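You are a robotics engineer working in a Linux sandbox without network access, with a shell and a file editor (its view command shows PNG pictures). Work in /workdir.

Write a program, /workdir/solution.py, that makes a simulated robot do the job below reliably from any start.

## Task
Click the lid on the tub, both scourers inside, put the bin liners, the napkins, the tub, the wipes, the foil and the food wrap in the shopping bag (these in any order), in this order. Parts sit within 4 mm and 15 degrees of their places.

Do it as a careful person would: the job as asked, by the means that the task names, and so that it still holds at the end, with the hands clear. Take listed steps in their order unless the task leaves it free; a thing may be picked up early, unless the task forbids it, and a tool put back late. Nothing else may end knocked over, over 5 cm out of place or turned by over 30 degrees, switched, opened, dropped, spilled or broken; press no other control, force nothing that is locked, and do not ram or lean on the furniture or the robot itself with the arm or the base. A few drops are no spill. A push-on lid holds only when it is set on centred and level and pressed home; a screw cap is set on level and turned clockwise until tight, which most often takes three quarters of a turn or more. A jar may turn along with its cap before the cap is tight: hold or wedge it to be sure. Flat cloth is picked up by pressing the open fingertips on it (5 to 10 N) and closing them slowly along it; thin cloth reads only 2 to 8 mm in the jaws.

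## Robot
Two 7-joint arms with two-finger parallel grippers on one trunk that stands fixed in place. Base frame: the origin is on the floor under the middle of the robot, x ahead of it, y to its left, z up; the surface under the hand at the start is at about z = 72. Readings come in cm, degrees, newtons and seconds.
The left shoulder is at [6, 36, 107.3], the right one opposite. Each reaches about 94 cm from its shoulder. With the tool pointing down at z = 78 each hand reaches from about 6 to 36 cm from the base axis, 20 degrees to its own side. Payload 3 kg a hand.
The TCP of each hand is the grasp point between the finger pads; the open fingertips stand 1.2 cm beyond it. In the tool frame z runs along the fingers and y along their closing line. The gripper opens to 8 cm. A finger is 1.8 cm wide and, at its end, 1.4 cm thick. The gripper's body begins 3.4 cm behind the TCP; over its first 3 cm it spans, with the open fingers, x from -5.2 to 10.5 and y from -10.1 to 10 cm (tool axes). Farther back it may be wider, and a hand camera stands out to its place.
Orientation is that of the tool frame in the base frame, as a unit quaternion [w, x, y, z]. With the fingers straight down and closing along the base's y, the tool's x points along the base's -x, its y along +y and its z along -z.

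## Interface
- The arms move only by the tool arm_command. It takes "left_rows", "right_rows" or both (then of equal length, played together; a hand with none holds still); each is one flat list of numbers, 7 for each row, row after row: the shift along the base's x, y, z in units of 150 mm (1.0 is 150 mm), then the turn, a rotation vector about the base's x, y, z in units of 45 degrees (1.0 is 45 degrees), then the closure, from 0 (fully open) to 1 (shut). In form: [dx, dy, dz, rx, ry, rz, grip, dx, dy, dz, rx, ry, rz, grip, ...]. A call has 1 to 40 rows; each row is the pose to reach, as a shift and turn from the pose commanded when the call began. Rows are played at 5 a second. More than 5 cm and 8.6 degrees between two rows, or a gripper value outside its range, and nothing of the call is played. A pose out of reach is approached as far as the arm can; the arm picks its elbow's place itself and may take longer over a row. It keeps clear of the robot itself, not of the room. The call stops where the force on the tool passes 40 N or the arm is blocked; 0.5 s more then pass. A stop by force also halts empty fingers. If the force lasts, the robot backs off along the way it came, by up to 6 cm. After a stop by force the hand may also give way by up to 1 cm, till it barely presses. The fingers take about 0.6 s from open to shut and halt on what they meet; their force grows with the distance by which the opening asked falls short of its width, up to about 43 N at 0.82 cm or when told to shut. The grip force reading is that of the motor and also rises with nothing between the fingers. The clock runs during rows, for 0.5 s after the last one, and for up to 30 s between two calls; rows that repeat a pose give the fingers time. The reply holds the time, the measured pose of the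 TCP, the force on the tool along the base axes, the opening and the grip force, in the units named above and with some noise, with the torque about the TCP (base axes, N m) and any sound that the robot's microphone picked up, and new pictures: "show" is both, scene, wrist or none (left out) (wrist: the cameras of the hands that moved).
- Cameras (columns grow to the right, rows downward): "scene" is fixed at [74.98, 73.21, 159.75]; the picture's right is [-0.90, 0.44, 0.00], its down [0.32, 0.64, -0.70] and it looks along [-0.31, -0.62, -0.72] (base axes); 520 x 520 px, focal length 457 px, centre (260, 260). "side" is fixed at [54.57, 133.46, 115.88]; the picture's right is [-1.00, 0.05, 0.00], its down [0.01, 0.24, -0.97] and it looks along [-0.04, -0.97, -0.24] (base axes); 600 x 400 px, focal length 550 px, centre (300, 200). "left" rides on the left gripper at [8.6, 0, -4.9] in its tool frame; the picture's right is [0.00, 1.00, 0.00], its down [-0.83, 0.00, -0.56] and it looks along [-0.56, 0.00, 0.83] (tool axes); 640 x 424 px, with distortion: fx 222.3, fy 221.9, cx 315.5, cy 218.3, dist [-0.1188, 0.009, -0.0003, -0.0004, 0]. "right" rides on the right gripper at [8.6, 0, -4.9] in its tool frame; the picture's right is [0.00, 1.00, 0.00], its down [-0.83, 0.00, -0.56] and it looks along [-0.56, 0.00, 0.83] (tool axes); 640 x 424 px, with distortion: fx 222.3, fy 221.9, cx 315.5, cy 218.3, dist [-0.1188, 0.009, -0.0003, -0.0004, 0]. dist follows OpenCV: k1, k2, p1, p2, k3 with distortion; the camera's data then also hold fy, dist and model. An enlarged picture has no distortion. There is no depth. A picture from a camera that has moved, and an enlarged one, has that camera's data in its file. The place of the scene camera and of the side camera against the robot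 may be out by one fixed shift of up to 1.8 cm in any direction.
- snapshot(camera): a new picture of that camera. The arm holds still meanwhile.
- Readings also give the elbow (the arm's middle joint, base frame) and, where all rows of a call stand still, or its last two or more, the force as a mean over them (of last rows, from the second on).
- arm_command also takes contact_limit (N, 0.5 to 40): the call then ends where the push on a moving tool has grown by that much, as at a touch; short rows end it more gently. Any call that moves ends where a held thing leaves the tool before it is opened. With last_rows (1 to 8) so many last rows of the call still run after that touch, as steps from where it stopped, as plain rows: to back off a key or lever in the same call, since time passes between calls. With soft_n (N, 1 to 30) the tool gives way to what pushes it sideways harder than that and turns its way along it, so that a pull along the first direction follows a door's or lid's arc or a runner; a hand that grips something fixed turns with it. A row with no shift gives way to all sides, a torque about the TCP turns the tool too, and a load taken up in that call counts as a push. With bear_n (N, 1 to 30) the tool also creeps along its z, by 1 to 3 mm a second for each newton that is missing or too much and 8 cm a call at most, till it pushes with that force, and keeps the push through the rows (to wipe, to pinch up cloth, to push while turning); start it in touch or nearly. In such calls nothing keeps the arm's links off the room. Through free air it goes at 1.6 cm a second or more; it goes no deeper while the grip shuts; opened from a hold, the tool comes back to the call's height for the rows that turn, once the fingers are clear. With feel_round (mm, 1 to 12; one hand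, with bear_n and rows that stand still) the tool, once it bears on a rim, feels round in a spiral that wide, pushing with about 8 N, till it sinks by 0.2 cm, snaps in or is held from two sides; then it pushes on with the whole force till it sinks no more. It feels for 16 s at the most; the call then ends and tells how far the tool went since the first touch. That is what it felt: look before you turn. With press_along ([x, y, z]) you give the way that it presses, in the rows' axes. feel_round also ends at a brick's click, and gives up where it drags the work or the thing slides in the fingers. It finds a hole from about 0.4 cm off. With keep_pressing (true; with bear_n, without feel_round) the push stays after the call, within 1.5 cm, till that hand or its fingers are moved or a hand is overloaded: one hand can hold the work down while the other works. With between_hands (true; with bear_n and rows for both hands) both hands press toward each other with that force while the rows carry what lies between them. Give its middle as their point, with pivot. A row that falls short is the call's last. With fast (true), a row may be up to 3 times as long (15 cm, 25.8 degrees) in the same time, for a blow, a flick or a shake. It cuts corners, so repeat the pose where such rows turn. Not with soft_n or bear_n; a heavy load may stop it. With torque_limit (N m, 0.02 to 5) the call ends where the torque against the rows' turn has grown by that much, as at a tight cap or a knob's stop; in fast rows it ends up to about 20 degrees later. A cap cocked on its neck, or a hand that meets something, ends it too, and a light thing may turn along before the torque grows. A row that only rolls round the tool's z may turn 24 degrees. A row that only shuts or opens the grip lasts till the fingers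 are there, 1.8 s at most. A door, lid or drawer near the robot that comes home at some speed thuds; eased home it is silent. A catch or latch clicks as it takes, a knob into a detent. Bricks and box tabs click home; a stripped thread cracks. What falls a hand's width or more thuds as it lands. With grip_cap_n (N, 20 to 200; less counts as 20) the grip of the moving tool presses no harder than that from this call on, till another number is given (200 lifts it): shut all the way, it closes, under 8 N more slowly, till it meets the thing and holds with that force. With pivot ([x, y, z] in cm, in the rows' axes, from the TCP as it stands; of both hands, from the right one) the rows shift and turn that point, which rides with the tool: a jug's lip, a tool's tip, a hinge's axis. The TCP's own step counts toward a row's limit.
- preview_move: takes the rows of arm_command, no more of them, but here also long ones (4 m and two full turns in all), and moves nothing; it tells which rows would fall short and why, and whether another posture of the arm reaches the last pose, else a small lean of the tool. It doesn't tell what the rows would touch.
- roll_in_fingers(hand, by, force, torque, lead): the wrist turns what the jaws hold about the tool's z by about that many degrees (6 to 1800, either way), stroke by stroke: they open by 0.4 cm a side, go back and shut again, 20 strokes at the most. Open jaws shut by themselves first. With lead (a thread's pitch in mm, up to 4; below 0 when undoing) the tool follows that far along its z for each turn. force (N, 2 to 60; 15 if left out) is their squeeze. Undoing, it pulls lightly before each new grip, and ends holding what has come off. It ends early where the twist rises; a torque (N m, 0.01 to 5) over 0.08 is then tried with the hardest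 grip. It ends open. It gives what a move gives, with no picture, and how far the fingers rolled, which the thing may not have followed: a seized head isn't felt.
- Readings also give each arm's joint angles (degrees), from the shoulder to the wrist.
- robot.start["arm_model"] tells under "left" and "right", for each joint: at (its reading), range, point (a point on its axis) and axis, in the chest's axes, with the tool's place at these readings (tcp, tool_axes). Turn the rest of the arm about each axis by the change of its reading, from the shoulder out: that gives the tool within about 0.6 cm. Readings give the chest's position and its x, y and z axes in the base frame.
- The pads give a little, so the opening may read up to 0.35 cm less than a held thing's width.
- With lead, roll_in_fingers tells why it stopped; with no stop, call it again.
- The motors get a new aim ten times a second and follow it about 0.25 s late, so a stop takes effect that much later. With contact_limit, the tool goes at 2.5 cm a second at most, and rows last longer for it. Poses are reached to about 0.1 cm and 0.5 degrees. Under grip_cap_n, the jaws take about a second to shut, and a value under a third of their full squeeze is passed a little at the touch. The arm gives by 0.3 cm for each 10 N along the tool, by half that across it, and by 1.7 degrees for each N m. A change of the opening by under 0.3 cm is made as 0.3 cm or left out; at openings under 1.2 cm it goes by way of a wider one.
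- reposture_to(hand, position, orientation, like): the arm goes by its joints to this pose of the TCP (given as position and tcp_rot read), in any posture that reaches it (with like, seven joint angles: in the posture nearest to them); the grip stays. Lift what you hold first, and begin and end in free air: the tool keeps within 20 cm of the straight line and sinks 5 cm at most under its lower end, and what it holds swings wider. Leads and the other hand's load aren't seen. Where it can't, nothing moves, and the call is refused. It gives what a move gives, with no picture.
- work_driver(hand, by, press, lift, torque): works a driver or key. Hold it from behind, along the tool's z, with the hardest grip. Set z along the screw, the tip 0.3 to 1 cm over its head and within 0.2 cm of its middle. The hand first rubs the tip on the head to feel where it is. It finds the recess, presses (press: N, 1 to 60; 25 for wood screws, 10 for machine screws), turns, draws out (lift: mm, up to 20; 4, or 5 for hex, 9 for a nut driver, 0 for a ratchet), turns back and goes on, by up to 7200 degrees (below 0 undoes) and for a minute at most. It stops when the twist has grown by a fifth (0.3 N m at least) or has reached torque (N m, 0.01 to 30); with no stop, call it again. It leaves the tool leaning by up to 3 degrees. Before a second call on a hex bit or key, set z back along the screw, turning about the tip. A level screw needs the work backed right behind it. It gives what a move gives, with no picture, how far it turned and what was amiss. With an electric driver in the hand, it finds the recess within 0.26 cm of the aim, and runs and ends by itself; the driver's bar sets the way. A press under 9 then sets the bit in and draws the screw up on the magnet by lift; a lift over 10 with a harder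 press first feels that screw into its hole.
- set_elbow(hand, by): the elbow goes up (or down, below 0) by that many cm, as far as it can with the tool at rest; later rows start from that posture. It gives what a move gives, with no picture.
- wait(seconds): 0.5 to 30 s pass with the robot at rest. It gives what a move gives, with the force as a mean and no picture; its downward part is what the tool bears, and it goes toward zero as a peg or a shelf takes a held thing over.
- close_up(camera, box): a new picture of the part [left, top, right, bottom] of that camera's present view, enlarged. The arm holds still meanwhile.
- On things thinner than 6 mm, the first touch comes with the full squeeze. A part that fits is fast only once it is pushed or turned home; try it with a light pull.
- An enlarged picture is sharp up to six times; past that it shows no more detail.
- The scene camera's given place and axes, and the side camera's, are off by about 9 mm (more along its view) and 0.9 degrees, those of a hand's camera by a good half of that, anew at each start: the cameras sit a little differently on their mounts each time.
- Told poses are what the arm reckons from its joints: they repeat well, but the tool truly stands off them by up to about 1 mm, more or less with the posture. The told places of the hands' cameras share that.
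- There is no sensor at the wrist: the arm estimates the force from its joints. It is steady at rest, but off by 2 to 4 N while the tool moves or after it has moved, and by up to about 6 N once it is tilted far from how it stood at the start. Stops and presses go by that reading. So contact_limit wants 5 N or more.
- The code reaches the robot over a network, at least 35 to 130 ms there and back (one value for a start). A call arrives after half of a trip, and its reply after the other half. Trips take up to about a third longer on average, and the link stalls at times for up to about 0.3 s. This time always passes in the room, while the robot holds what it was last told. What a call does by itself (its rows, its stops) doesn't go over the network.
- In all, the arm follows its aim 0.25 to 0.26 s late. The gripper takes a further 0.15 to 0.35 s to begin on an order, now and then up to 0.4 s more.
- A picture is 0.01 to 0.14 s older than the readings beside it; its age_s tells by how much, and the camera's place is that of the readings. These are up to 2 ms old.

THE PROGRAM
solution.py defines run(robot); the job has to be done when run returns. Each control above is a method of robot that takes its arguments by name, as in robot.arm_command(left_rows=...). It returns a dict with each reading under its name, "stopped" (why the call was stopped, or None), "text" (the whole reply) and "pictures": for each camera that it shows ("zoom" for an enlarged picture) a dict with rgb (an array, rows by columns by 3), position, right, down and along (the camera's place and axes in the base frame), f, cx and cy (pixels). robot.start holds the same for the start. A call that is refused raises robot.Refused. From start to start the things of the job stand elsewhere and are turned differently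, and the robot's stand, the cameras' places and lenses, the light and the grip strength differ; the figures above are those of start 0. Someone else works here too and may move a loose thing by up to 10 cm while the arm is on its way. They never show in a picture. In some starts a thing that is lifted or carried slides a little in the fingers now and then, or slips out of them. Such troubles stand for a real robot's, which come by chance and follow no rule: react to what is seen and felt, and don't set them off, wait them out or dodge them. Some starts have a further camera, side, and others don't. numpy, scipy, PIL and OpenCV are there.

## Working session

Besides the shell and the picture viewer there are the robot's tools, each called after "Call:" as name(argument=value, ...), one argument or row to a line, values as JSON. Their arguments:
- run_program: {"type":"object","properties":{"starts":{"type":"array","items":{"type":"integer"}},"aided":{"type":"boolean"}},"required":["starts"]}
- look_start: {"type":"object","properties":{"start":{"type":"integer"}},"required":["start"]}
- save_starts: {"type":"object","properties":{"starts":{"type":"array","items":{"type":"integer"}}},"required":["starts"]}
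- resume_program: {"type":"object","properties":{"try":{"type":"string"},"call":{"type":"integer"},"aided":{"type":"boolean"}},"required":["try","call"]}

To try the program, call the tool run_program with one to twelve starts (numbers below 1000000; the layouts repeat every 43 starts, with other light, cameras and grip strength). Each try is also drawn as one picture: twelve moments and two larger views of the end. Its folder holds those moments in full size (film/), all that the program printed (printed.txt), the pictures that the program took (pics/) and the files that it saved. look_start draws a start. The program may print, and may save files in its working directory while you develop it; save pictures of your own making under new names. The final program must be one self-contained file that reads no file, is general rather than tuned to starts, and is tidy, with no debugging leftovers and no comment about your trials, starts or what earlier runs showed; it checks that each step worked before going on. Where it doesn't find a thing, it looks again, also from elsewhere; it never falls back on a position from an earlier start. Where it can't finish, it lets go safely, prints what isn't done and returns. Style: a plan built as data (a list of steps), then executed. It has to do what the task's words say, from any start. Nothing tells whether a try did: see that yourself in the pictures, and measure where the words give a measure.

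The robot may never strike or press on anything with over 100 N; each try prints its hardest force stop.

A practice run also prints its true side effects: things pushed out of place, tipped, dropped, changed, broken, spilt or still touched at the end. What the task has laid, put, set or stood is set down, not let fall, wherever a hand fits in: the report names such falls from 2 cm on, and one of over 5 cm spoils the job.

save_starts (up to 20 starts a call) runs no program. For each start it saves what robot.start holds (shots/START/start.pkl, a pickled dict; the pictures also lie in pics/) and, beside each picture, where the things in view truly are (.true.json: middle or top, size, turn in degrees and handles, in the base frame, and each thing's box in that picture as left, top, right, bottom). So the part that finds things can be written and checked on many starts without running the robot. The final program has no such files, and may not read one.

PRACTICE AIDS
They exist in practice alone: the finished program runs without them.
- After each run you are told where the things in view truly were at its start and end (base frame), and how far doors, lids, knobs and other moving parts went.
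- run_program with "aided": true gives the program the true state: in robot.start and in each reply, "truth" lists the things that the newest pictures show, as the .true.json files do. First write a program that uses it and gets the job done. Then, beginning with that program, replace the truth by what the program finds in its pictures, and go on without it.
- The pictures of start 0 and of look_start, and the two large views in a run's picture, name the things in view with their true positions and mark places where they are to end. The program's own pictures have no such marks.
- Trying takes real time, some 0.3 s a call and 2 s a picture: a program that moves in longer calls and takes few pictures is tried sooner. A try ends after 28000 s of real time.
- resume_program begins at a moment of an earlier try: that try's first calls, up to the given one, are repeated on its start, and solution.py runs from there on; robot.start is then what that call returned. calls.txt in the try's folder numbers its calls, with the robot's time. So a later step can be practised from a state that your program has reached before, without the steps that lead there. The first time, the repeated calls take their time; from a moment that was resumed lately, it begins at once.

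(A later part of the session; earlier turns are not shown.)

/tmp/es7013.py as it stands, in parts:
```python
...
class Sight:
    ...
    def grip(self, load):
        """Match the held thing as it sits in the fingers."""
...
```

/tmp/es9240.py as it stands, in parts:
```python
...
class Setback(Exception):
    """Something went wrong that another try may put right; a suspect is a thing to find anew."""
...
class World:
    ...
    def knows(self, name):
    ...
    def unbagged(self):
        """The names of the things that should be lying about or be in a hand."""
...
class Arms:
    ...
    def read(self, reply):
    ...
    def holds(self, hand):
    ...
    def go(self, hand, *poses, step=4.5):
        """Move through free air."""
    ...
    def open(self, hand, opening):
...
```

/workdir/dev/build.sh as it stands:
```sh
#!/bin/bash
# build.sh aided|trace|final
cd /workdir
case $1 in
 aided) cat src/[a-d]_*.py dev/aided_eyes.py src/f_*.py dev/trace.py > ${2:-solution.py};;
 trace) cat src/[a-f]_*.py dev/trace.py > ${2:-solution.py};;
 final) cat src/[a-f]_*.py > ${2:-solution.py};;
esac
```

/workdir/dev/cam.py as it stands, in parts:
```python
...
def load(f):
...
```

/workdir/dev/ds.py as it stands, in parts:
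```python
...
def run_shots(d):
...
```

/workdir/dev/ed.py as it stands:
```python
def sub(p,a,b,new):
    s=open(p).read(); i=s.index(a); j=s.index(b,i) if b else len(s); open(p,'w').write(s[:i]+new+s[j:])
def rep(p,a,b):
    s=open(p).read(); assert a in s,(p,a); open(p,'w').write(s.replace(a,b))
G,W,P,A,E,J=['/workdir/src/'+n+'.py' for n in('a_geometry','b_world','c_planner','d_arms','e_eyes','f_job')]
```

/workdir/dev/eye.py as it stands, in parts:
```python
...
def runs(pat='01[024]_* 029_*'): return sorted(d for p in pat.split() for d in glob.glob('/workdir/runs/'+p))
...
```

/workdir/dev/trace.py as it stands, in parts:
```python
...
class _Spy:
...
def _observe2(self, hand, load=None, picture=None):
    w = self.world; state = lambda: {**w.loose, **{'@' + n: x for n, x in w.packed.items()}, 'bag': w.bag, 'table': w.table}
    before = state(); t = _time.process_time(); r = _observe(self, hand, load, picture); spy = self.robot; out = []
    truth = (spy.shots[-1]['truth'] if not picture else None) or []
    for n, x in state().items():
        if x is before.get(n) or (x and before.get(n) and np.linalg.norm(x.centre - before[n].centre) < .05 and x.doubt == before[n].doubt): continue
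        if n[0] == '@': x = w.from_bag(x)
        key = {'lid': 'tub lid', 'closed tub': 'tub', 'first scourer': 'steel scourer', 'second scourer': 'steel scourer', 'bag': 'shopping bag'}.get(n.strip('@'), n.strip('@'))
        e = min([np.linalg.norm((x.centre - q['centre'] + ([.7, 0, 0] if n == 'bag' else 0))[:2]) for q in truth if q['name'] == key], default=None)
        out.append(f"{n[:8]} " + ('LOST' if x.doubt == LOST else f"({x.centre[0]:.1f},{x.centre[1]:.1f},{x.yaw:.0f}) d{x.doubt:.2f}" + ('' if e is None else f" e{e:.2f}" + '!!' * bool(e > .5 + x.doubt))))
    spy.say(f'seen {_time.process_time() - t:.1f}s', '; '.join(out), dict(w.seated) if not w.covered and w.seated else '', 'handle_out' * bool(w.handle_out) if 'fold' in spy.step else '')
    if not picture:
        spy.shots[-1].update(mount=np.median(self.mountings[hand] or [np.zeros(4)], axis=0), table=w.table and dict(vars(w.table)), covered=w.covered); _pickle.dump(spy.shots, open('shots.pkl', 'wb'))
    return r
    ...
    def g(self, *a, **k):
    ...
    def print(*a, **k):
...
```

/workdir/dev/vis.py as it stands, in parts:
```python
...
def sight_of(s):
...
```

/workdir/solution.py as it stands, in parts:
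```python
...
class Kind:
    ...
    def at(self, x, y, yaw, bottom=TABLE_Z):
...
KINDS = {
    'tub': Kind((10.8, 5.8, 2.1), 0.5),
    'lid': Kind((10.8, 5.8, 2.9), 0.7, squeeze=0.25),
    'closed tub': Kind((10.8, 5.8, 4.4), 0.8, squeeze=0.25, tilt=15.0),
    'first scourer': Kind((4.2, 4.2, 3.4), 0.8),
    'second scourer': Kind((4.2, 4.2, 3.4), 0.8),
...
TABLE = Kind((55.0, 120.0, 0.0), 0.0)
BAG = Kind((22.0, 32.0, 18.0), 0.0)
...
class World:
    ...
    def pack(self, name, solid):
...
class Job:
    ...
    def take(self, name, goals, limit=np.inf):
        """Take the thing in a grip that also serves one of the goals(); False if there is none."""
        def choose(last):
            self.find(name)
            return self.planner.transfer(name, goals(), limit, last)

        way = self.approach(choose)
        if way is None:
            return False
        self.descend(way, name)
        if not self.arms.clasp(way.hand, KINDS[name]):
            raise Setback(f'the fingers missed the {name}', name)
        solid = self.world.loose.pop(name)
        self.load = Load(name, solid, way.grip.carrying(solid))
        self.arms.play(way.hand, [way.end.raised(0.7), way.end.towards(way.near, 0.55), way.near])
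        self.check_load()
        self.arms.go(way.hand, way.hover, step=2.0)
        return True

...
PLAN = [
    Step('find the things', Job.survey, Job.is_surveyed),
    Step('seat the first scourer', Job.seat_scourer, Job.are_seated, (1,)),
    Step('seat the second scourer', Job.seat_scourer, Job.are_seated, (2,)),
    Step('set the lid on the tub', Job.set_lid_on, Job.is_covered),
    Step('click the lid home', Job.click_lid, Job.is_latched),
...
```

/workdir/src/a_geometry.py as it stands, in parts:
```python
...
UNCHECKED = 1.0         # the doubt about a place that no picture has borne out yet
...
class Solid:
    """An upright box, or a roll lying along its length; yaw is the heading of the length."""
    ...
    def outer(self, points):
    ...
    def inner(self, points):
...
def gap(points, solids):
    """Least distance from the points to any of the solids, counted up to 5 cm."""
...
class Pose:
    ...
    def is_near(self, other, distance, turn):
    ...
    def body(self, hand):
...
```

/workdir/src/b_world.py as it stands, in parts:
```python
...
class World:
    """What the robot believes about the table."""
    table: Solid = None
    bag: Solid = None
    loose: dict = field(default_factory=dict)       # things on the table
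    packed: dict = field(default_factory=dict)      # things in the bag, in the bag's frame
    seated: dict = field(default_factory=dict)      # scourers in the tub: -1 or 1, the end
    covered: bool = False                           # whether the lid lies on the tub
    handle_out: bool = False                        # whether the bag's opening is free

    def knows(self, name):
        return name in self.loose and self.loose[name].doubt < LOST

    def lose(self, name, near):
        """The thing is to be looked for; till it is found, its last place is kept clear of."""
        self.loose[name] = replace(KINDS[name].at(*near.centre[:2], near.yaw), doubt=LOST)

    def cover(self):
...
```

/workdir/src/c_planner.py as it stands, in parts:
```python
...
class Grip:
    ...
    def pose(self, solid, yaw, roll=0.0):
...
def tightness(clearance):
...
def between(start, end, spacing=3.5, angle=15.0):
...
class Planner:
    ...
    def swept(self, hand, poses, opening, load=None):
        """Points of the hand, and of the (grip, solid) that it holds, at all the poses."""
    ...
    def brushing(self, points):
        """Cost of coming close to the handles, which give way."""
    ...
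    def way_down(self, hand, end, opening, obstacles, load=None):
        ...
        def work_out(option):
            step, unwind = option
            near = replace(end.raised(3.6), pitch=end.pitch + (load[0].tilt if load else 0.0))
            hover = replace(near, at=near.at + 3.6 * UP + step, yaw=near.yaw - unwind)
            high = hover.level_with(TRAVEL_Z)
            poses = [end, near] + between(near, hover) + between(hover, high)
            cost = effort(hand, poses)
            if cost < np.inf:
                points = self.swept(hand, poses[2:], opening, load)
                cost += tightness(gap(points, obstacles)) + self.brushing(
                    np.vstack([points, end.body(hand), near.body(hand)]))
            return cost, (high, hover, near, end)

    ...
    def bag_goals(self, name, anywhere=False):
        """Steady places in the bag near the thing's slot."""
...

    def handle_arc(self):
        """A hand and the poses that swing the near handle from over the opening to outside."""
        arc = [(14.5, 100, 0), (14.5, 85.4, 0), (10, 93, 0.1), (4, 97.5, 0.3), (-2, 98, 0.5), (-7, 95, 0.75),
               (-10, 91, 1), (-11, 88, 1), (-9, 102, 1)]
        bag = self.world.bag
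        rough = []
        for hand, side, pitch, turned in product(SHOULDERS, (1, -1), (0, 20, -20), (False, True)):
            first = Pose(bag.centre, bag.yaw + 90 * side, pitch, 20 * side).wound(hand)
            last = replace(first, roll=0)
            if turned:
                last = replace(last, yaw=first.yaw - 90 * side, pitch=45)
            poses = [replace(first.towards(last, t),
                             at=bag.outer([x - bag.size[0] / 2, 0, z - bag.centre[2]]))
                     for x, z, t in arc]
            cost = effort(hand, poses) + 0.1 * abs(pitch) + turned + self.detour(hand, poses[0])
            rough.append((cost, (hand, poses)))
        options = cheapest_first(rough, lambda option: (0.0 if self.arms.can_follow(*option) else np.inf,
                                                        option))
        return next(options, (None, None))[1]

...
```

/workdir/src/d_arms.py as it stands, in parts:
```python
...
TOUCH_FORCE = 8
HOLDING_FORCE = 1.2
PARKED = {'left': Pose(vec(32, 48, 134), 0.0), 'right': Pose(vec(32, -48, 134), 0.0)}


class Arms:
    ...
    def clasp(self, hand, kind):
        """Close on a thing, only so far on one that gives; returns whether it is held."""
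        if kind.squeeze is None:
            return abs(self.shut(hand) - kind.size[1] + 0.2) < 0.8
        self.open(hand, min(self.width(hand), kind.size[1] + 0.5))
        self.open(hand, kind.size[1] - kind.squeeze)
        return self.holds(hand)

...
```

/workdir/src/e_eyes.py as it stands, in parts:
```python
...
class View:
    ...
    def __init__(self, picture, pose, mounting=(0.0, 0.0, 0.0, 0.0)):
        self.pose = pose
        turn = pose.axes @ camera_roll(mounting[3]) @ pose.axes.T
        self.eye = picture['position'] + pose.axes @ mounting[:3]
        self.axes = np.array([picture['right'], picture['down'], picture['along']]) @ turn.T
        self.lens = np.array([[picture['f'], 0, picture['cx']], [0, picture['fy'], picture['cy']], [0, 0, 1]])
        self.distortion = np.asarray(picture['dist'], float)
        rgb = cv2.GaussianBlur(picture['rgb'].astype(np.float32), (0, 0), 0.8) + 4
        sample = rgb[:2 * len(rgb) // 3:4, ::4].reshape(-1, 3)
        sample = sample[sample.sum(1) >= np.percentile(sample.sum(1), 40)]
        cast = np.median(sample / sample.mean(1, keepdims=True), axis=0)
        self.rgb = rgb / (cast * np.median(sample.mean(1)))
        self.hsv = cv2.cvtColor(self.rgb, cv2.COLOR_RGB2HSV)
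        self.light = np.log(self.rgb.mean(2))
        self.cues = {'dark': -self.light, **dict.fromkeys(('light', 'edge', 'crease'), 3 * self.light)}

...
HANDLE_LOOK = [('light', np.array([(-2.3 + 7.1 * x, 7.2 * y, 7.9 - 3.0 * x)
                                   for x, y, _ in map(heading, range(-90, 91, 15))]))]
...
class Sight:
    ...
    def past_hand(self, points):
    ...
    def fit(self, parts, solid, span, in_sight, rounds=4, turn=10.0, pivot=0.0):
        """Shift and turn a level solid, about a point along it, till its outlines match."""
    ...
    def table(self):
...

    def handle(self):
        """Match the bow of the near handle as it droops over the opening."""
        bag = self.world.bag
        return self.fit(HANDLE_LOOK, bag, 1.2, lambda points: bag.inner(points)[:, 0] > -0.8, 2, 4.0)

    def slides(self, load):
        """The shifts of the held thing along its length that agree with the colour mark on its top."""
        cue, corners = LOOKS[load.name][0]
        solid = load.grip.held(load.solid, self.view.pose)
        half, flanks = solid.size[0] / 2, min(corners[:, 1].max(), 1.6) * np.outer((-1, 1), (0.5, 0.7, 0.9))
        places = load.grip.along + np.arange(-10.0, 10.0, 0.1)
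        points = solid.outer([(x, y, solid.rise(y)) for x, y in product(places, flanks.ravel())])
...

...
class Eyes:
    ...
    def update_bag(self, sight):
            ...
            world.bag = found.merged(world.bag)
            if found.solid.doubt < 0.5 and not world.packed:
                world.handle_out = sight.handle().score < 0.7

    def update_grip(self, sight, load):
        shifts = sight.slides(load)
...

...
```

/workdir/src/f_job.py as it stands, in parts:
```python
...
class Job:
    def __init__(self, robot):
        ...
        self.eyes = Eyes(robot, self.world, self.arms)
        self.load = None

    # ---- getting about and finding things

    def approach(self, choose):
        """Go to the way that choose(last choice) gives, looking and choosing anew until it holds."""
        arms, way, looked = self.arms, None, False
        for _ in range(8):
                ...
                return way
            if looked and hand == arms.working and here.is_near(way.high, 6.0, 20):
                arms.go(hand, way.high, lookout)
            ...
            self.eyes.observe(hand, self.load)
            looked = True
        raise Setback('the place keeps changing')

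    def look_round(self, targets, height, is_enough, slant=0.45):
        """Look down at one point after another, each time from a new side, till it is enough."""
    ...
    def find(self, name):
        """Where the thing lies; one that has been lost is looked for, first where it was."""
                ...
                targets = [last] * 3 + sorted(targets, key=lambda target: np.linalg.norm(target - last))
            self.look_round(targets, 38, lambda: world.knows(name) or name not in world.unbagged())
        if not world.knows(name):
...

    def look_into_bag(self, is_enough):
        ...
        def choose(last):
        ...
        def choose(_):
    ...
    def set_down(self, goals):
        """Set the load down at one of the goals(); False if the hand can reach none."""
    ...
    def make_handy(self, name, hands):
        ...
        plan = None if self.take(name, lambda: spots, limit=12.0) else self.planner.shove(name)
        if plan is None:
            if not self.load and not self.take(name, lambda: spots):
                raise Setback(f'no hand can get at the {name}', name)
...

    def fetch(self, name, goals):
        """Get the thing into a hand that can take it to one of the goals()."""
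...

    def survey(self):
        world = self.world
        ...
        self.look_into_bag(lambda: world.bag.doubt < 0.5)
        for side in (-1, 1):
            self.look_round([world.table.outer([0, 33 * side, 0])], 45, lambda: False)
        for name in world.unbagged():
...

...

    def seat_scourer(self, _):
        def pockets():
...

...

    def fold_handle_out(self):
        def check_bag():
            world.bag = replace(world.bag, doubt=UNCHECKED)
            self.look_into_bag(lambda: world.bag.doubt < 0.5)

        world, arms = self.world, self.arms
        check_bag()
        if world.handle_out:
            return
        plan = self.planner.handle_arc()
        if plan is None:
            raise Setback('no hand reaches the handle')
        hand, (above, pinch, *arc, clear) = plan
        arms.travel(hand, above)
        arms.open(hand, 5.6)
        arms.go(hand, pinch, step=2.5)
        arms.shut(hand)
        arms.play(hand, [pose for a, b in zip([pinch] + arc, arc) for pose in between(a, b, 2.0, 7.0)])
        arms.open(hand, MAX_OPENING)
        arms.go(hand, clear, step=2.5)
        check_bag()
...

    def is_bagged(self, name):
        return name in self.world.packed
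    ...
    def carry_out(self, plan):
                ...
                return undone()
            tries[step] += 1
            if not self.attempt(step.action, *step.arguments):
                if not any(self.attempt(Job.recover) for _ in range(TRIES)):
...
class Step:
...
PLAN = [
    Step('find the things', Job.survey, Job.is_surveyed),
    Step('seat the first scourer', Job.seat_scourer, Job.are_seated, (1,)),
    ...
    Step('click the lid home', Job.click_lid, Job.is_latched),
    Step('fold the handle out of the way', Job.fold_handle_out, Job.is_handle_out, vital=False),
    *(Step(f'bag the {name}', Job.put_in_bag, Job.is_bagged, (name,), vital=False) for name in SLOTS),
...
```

View /tmp/a.png

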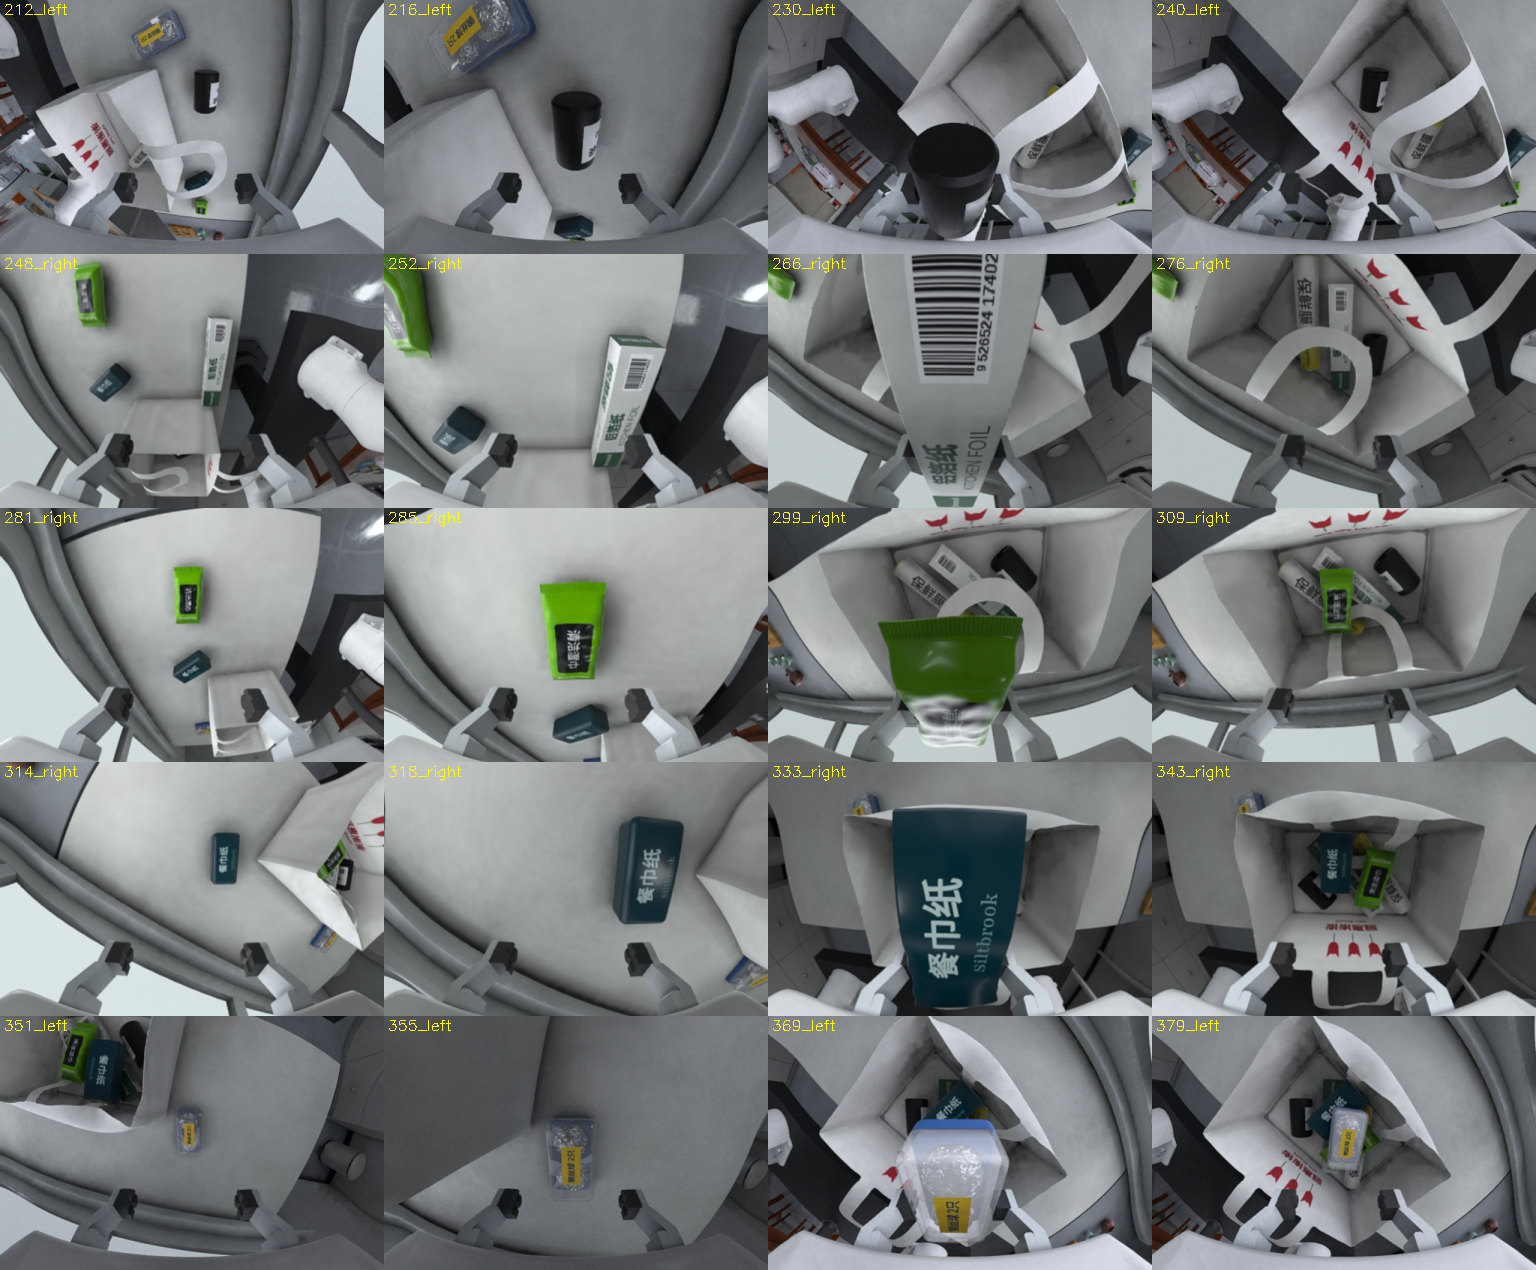

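```bash
cd /workdir; cat > /tmp/h2.py <<'E'
NOVIS=1
exec(open('/workdir/dev/vis.py').read())
out=[]
for d in runs(sys.argv[1]):
    try: ss=run_shots(d)
    except Exception as e: continue
    folded=max([s['n'] for s in ss if 'fold' in s['step']],default=1e9)
    for s in ss:
        if s['load'] or not s['bag']: continue
        bag=Solid(**s['bag']); eye=np.array(s['cam']['position'])
        if eye[2]<98 or (np.abs(bag.inner(eye)[:2])>bag.size[:2]/2+2).any(): continue
        S=sight_of(s)
        for side in (0,180):
            b=replace(bag,yaw=bag.yaw+side)
            m=S.fit(HANDLE_LOOK,b,1.2,lambda P:(b.inner(P)[:,0]>-.8)&S.past_hand(P),2,4.0)
            exp=side==0 and s['n']<folded
            out.append((exp,m.score,m.seen,d[-12:],s['n'],side,round(eye[2])))
for e in (True,False):
    o=sorted([x for x in out if x[0]==e and x[2]>.25],key=lambda x:x[1]*(1 if e else -1)); print(e,len(o))
    for x in o[:14]: print('  ',round(x[1],2),round(x[2],2),*x[3:])
print('seen of low views',np.percentile([x[2] for x in out if x[6]<108],[0,10,30,50,90]))
E
export OMP_NUM_THREADS=1; python3 /tmp/h2.py '04[01]_* 045_*' > /tmp/o1 & python3 /tmp/h2.py '042_*' > /tmp/o2; wait; cat /tmp/o1 /tmp/o2
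```

```text
True 29
   0.33 0.57 s/041_start2 125 0 117
   0.36 0.6 s/040_start0 124 0 117
   0.37 0.6 s/041_start6 131 0 117
   0.38 0.6 s/040_start0 127 0 117
   0.41 0.6 s/041_start6 134 0 117
   0.41 0.6 s/041_start3 152 0 117
   0.41 0.6 s/041_start5 168 0 117
   0.43 0.6 s/041_start3 149 0 117
   1.02 0.53 s/041_start4 114 0 117
   1.02 0.57 /045_start20 132 0 117
   1.03 0.53 s/041_start1 121 0 117
   1.03 0.55 /045_start22 113 0 117
   1.03 0.53 s/041_start6 120 0 117
   1.05 0.5 /045_start21 150 0 117
False 281
   0.91 0.48 /045_start23 239 180 103
   0.84 0.32 s/045_start9 196 0 105
   0.83 0.32 s/041_start3 195 0 105
   0.8 0.33 /045_start10 182 0 105
   0.79 0.33 s/040_start8 161 0 105
   0.78 0.32 /045_start21 193 0 105
   0.78 0.32 s/041_start1 165 0 105
   0.77 0.35 /045_start22 156 0 105
   0.76 0.38 s/041_start2 164 0 105
   0.76 0.32 /045_start19 187 0 105
   0.73 0.35 s/041_start6 177 0 105
   0.72 0.45 s/041_start1 227 0 105
   0.71 0.35 /045_start16 163 0 105
   0.7 0.45 s/045_start9 277 0 105
seen of low views [0.32 0.45 0.46 0.47 0.57]
True 10
   1.0 0.53 /042_start14 203 0 117
   1.02 0.53 /042_start13 155 0 117
   1.03 0.55 /042_start12 137 0 117
   1.03 0.57 s/042_start7 117 0 117
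   1.05 0.53 /042_start11 130 0 117
   1.06 0.53 /042_start15 114 0 117
   1.06 0.53 /042_start17 152 0 117
   1.07 0.53 s/042_start9 398 0 117
   1.07 0.53 /042_start16 122 0 117
   1.12 0.53 /042_start10 142 0 117
False 172
   0.83 0.32 s/042_start9 441 0 105
   0.82 0.33 /042_start14 247 0 105
   0.81 0.35 /042_start10 183 0 105
   0.78 0.33 /042_start11 174 0 105
   0.75 0.35 /042_start16 163 0 105
   0.74 0.32 /042_start12 180 0 105
   0.73 0.33 s/042_start7 160 0 105
   0.72 0.47 s/042_start9 522 0 103
   0.67 0.47 /042_start11 239 0 103
   0.67 0.47 /042_start11 369 0 103
   0.67 0.45 /042_start17 202 0 103
   0.67 0.5 s/042_start9 658 0 103
   0.66 0.33 /042_start15 157 0 105
   0.65 0.48 /042_start13 361 0 103
seen of low views [0.32 0.45 0.47 0.48 0.55]
```

```bash
cd /workdir; cat > /tmp/e1.py <<'E'
exec(open('/workdir/dev/ed.py').read())
# world
rep(W,"    handle_out: bool = False                        # whether the bag's opening is free\n",
      "    drooping: list = None                           # handles over the opening: 1 near, -1 far\n")
# eyes
sub(E,"    def handle(self):","    def slides",'''    def drooping_handles(self):
        """The handles whose bows lie over the opening; None unless seen from high above it."""
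        def droops(bag):
            return self.fit(HANDLE_LOOK, bag, 1.2, lambda points: bag.inner(points)[:, 0] > -0.8, 2, 4.0).score > 0.78

        bag, eye = self.world.bag, self.view.eye
        if eye[2] < bag.top + 20 or (np.abs(bag.inner(eye)[:2]) > bag.size[:2] / 2 + 2).any():
            return None
        return [side for side, turn in ((1, 0), (-1, 180)) if droops(replace(bag, yaw=bag.yaw + turn))]

''')
sub(E,"            if found.solid.doubt < 0.5 and not world.packed:","    def update_grip",'''        if world.bag and world.drooping is None:
            world.drooping = sight.drooping_handles()

''')
# planner
rep(P,'''    def handle_arc(self):
        """A hand and the poses that swing the near handle from over the opening to outside."""''','''    def handle_arc(self, wall):
        """A hand and the poses that swing the handle of that wall from over the opening to outside."""''')
rep(P,"        bag = self.world.bag\n        rough = []\n        for hand, side, pitch, turned","        bag = replace(self.world.bag, yaw=self.world.bag.yaw + 90 - 90 * wall)\n        rough = []\n        for hand, side, pitch, turned")
rep(P,'''                cost += tightness(gap(points, obstacles)) + self.brushing(
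                    np.vstack([points, end.body(hand), near.body(hand)]))
''','''                cost += tightness(gap(points, obstacles)) + 0.5 * self.brushing(end.body(hand))
                cost += 1.5 * self.brushing(self.swept(hand, [hover] + between(hover, high), opening, load))
''')
# arms
rep(A,'''        self.open(hand, kind.size[1] - kind.squeeze)
        return self.holds(hand)''','''        for further in (0.0, 0.4, 0.8):
            self.open(hand, kind.size[1] - kind.squeeze - further)
            if self.reply[hand + '_finger_force'] > FIRM_FORCE:
                break
        return self.holds(hand)''')
rep(A,"HOLDING_FORCE = 1.2\n","HOLDING_FORCE = 1.2\nFIRM_FORCE = 2.2\n")
# job
rep(J,"        self.load = None\n\n    # ---- getting","        self.load = None\n        self.round = 0      # how often the present step has been tried before\n\n    # ---- getting")
sub(J,"        arms, way, looked = self.arms, None, False","            if looked and hand == arms.working and here.is_near(way.high",'''        arms, way = self.arms, None
        for _ in range(8):
            last, way = way, choose(way)
            if way is None:
                return None
            hand, here = way.hand, arms.pose[way.hand]
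            looked, in_bag = last and last.hand == hand, way.goal and way.goal.in_bag
            if looked and not in_bag and here.is_near(last.hover, 1.0, 5) and way.end.is_near(last.end, 1.0, 5):
                way = replace(way, high=last.high, hover=last.hover)
            lookout = way.high if in_bag else way.hover
            if looked and here.is_near(lookout, 2.0, 10):
                arms.go(hand, lookout)
                arms.way = way
                return way
''')
rep(J,"if looked and hand == arms.working and here.is_near(way.high","if looked and here.is_near(way.high")
rep(J,"            looked = True\n","")
rep(J,"            self.look_round(targets, 38, lambda: world.knows(name) or name not in world.unbagged())",
"""            height, slant = ((38, 0.45), (30, 0.15), (45, 0.6))[self.round % 3]
            self.look_round(targets, height, lambda: world.knows(name) or name not in world.unbagged(), slant)""")
rep(J,"    def survey(self):","    def find_bag(self):")
sub(J,"        for side in (-1, 1):\n            self.look_round([world.table.outer([0, 33","    def seat_scourer",'''
    def is_bag_found(self):
        return self.world.bag

    def find_things(self):
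        for side in (-1, 1):
            self.look_round([self.world.table.outer([0, 33 * side, 0])], 45, lambda: False)
        for name in self.world.unbagged():
            self.find(name)

    def are_things_found(self):
        held = self.load and self.load.name
        return all(name in self.world.loose or name == held for name in self.world.unbagged())

''')
sub(J,"    def fold_handle_out(self):","        if plan is None:\n            raise Setback('no hand reaches the handle')",'''    def look_at_handles(self):
        self.world.drooping = None
        self.look_into_bag(lambda: self.world.drooping is not None)

    def fold_handle_out(self):
        world, arms = self.world, self.arms
        world.bag = replace(world.bag, doubt=UNCHECKED)
        self.look_at_handles()
        if not world.drooping:
            return
        plan = self.planner.handle_arc(world.drooping[0])
''')
sub(J,"        check_bag()\n\n    def is_handle_out","    def is_bagged",'''        world.bag = replace(world.bag, doubt=UNCHECKED)
        self.look_at_handles()

    def is_opening_free(self):
        return self.world.drooping == [] or not self.world.loose

    def put_in_bag(self, name):
        def places():
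            return self.round < 2 and self.planner.bag_goals(name) or self.planner.bag_goals(name, anywhere=True)

        self.fetch(name, places)
        if not self.set_down(places):
            raise Setback(f'there is no way into the bag for the {name}, held as it is')
        self.look_at_handles()
        if not self.look_into_bag(lambda: self.world.packed[name].doubt < UNCHECKED):
            print(f'Set down in the bag, but not to be made out there: the {name}')

''')
rep(J,"            tries[step] += 1\n","            self.round = tries[step]\n            tries[step] += 1\n")
rep(J,"    Step('find the things', Job.survey, Job.is_surveyed),","    Step('find the bag', Job.find_bag, Job.is_bag_found),\n    Step('find the things', Job.find_things, Job.are_things_found, vital=False),")
rep(J,"'fold the handle out of the way', Job.fold_handle_out, Job.is_handle_out","'fold the handles out of the way', Job.fold_handle_out, Job.is_opening_free")
rep(J,"        held = self.load and self.load.name\n        return all(name in self.world.loose or name == held for name in self.world.unbagged())","        return all(name in self.world.loose for name in self.world.unbagged())")
s=open('/workdir/dev/trace.py').read().replace("'handle_out' * bool(w.handle_out) if 'fold' in spy.step else ''","f'droop {w.drooping}' if w.drooping != dr else '', f'GRIP {g.along} -> {load.grip.along:.2f}' if load and load.grip is not g else ''").replace("before = state();","before = state(); dr = w.drooping; g = load and load.grip;")
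open('/workdir/dev/trace.py','w').write(s)
E
python3 /tmp/e1.py; dev/build.sh trace; python3 -c "import solution"; cat dev/xv.sh; grep -n "def approach" -A36 src/f_job.py
```

```text
#!/bin/bash
cd /workdir; cat src/[a-d]_*.py > solution.py; python3 - "$1" "$2" <<'P' >> solution.py
import sys; print(open(sys.argv[1]).read().replace('VAR',sys.argv[2]))
P
30:    def approach(self, choose):
31-        """Go to the way that choose(last choice) gives, looking and choosing anew until it holds."""
32-        arms, way = self.arms, None
33-        for _ in range(8):
34-            last, way = way, choose(way)
35-            if way is None:
36-                return None
37-            hand, here = way.hand, arms.pose[way.hand]
38-            looked, in_bag = last and last.hand == hand, way.goal and way.goal.in_bag
39-            if looked and not in_bag and here.is_near(last.hover, 1.0, 5) and way.end.is_near(last.end, 1.0, 5):
40-                way = replace(way, high=last.high, hover=last.hover)
41-            lookout = way.high if in_bag else way.hover
42-            if looked and here.is_near(lookout, 2.0, 10):
43-                arms.go(hand, lookout)
44-                arms.way = way
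45-                return way
46-            if looked and here.is_near(way.high, 6.0, 20):
47-                arms.go(hand, way.high, lookout)
48-                arms.way = way
49-            elif (hand == arms.working and arms.way and lookout is way.hover
50-                  and self.planner.is_clear(hand, here, way.hover, self.load)):
51-                arms.go(hand, way.hover)
52-                arms.way = way
53-            else:
54-                arms.travel(hand, way.high)
55-                if not self.load:
56-                    arms.open(hand, MAX_OPENING)
57-            self.eyes.observe(hand, self.load)
58-        raise Setback('the place keeps changing')
59-
60-    def look_round(self, targets, height, is_enough, slant=0.45):
61-        """Look down at one point after another, each time from a new side, till it is enough."""
62-        cameras = []
63-        for target in targets:
64-            if is_enough():
65-                break
66-            self.arms.leave()
```

```bash
cd /workdir; cat > /tmp/e1.py <<'E'
exec(open('/workdir/dev/ed.py').read())
rep(J,"    def find_bag(self):","    def survey(self):")
rep(J,'''
    def is_bag_found(self):
        return self.world.bag

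    def find_things(self):
        for side in (-1, 1):
            self.look_round([self.world.table.outer([0, 33 * side, 0])], 45, lambda: False)
''','''        for side in (-1, 1):
            self.look_round([world.table.outer([0, 33 * side, 0])], 45, lambda: False)

    def is_bag_found(self):
        return self.world.bag

    def find_things(self):
''')
rep(J,"Job.find_bag,","Job.survey,")
rep(J,"        solid = self.world.loose.pop(name)\n","        self.world.drooping = None\n        solid = self.world.loose.pop(name)\n")
rep(W,"    drooping: list = None                           # handles over the opening: 1 near, -1 far\n",
      "    drooping: list = None                           # handles over the opening, if known: 1 near, -1 far\n")
E
python3 /tmp/e1.py; dev/build.sh trace; cat >> solution.py <<'E'

def _x(self):
    w=self.world; w.table=TABLE.at(57.6,-8.7,0); w.bag=BAG.at(46.8,-8.7,0); self.arms.working='left'; w.covered=True; w.seated={'first scourer':1,'second scourer':-1}
    w.pack('food wrap',KINDS['food wrap'].at(47.7,-15.8,39,72.3)); w.pack('bin liners',KINDS['bin liners'].at(44,-.7,43,72.3))
    self.fold_handle_out(); print(w.drooping)
PLAN[:]=[Step('x',_x,lambda j:j.world.bag)]
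E
```

```text
(no output)
```

Call:
resume_program(
  try="045_start23",
  call=206,
  aided=true,
)

```text
start 23: the program ran to its end; ended at 311 s after 15 calls; force stops 0; side effects: none; picture: runs/046_start23/film.png
truly, at the start (base frame, cm): tub middle [60.9, 13.7, 73.0], turned 13.0 degrees; steel scourer middle [32.9, 30.2, 73.7], turned 38.0 degrees; steel scourer middle [45.1, 26.0, 73.7], turned -34.0 degrees; tub lid middle [62.0, 32.0, 73.4], turned -145.0 degrees; bin liners middle [68.6, 1.0, 74.6], turned -28.0 degrees; shopping bag middle [47.4, -9.0, 79.2]; napkins middle [62.6, -32.3, 74.1], turned -144.0 degrees; wipes middle [61.0, -52.8, 73.6], turned -8.0 degrees; foil middle [35.8, -36.5, 74.1], turned -92.0 degrees; food wrap middle [43.7, -40.8, 74.1], turned -172.0 degrees
truly, at the end (base frame, cm): tub middle [60.1, 13.5, 73.0], turned 13.0 degrees; steel scourer middle [57.7, 12.9, 74.1], turned 51.0 degrees; steel scourer middle [62.4, 14.1, 74.1], turned -21.0 degrees; tub lid middle [60.1, 13.5, 74.9], turned -167.0 degrees; bin liners middle [43.8, -0.9, 74.6], turned -48.0 degrees; shopping bag middle [46.8, -9.0, 79.3]; napkins middle [62.6, -32.3, 74.1], turned -144.0 degrees; wipes middle [61.0, -52.8, 73.6], turned -8.0 degrees; foil middle [35.8, -36.5, 74.1], turned -92.0 degrees; food wrap middle [47.5, -15.9, 74.1], turned -51.0 degrees
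[]
Done.
end 310.8
```

```bash
cd /workdir && cat dev/build.sh && wc -l src/*.py && ls runs | tail -20
```

```text
#!/bin/bash
# build.sh aided|trace|final
cd /workdir
case $1 in
 aided) cat src/[a-d]_*.py dev/aided_eyes.py src/f_*.py dev/trace.py > ${2:-solution.py};;
 trace) cat src/[a-f]_*.py dev/trace.py > ${2:-solution.py};;
 final) cat src/[a-f]_*.py > ${2:-solution.py};;
esac
  216 src/a_geometry.py
  144 src/b_world.py
  401 src/c_planner.py
  151 src/d_arms.py
  516 src/e_eyes.py
  458 src/f_job.py
 1886 total
042_start13
042_start14
042_start15
042_start16
042_start17
042_start7
042_start9
043_start16
044_start10
045_start10
045_start15
045_start16
045_start18
045_start19
045_start20
045_start21
045_start22
045_start23
045_start9
046_start23
```

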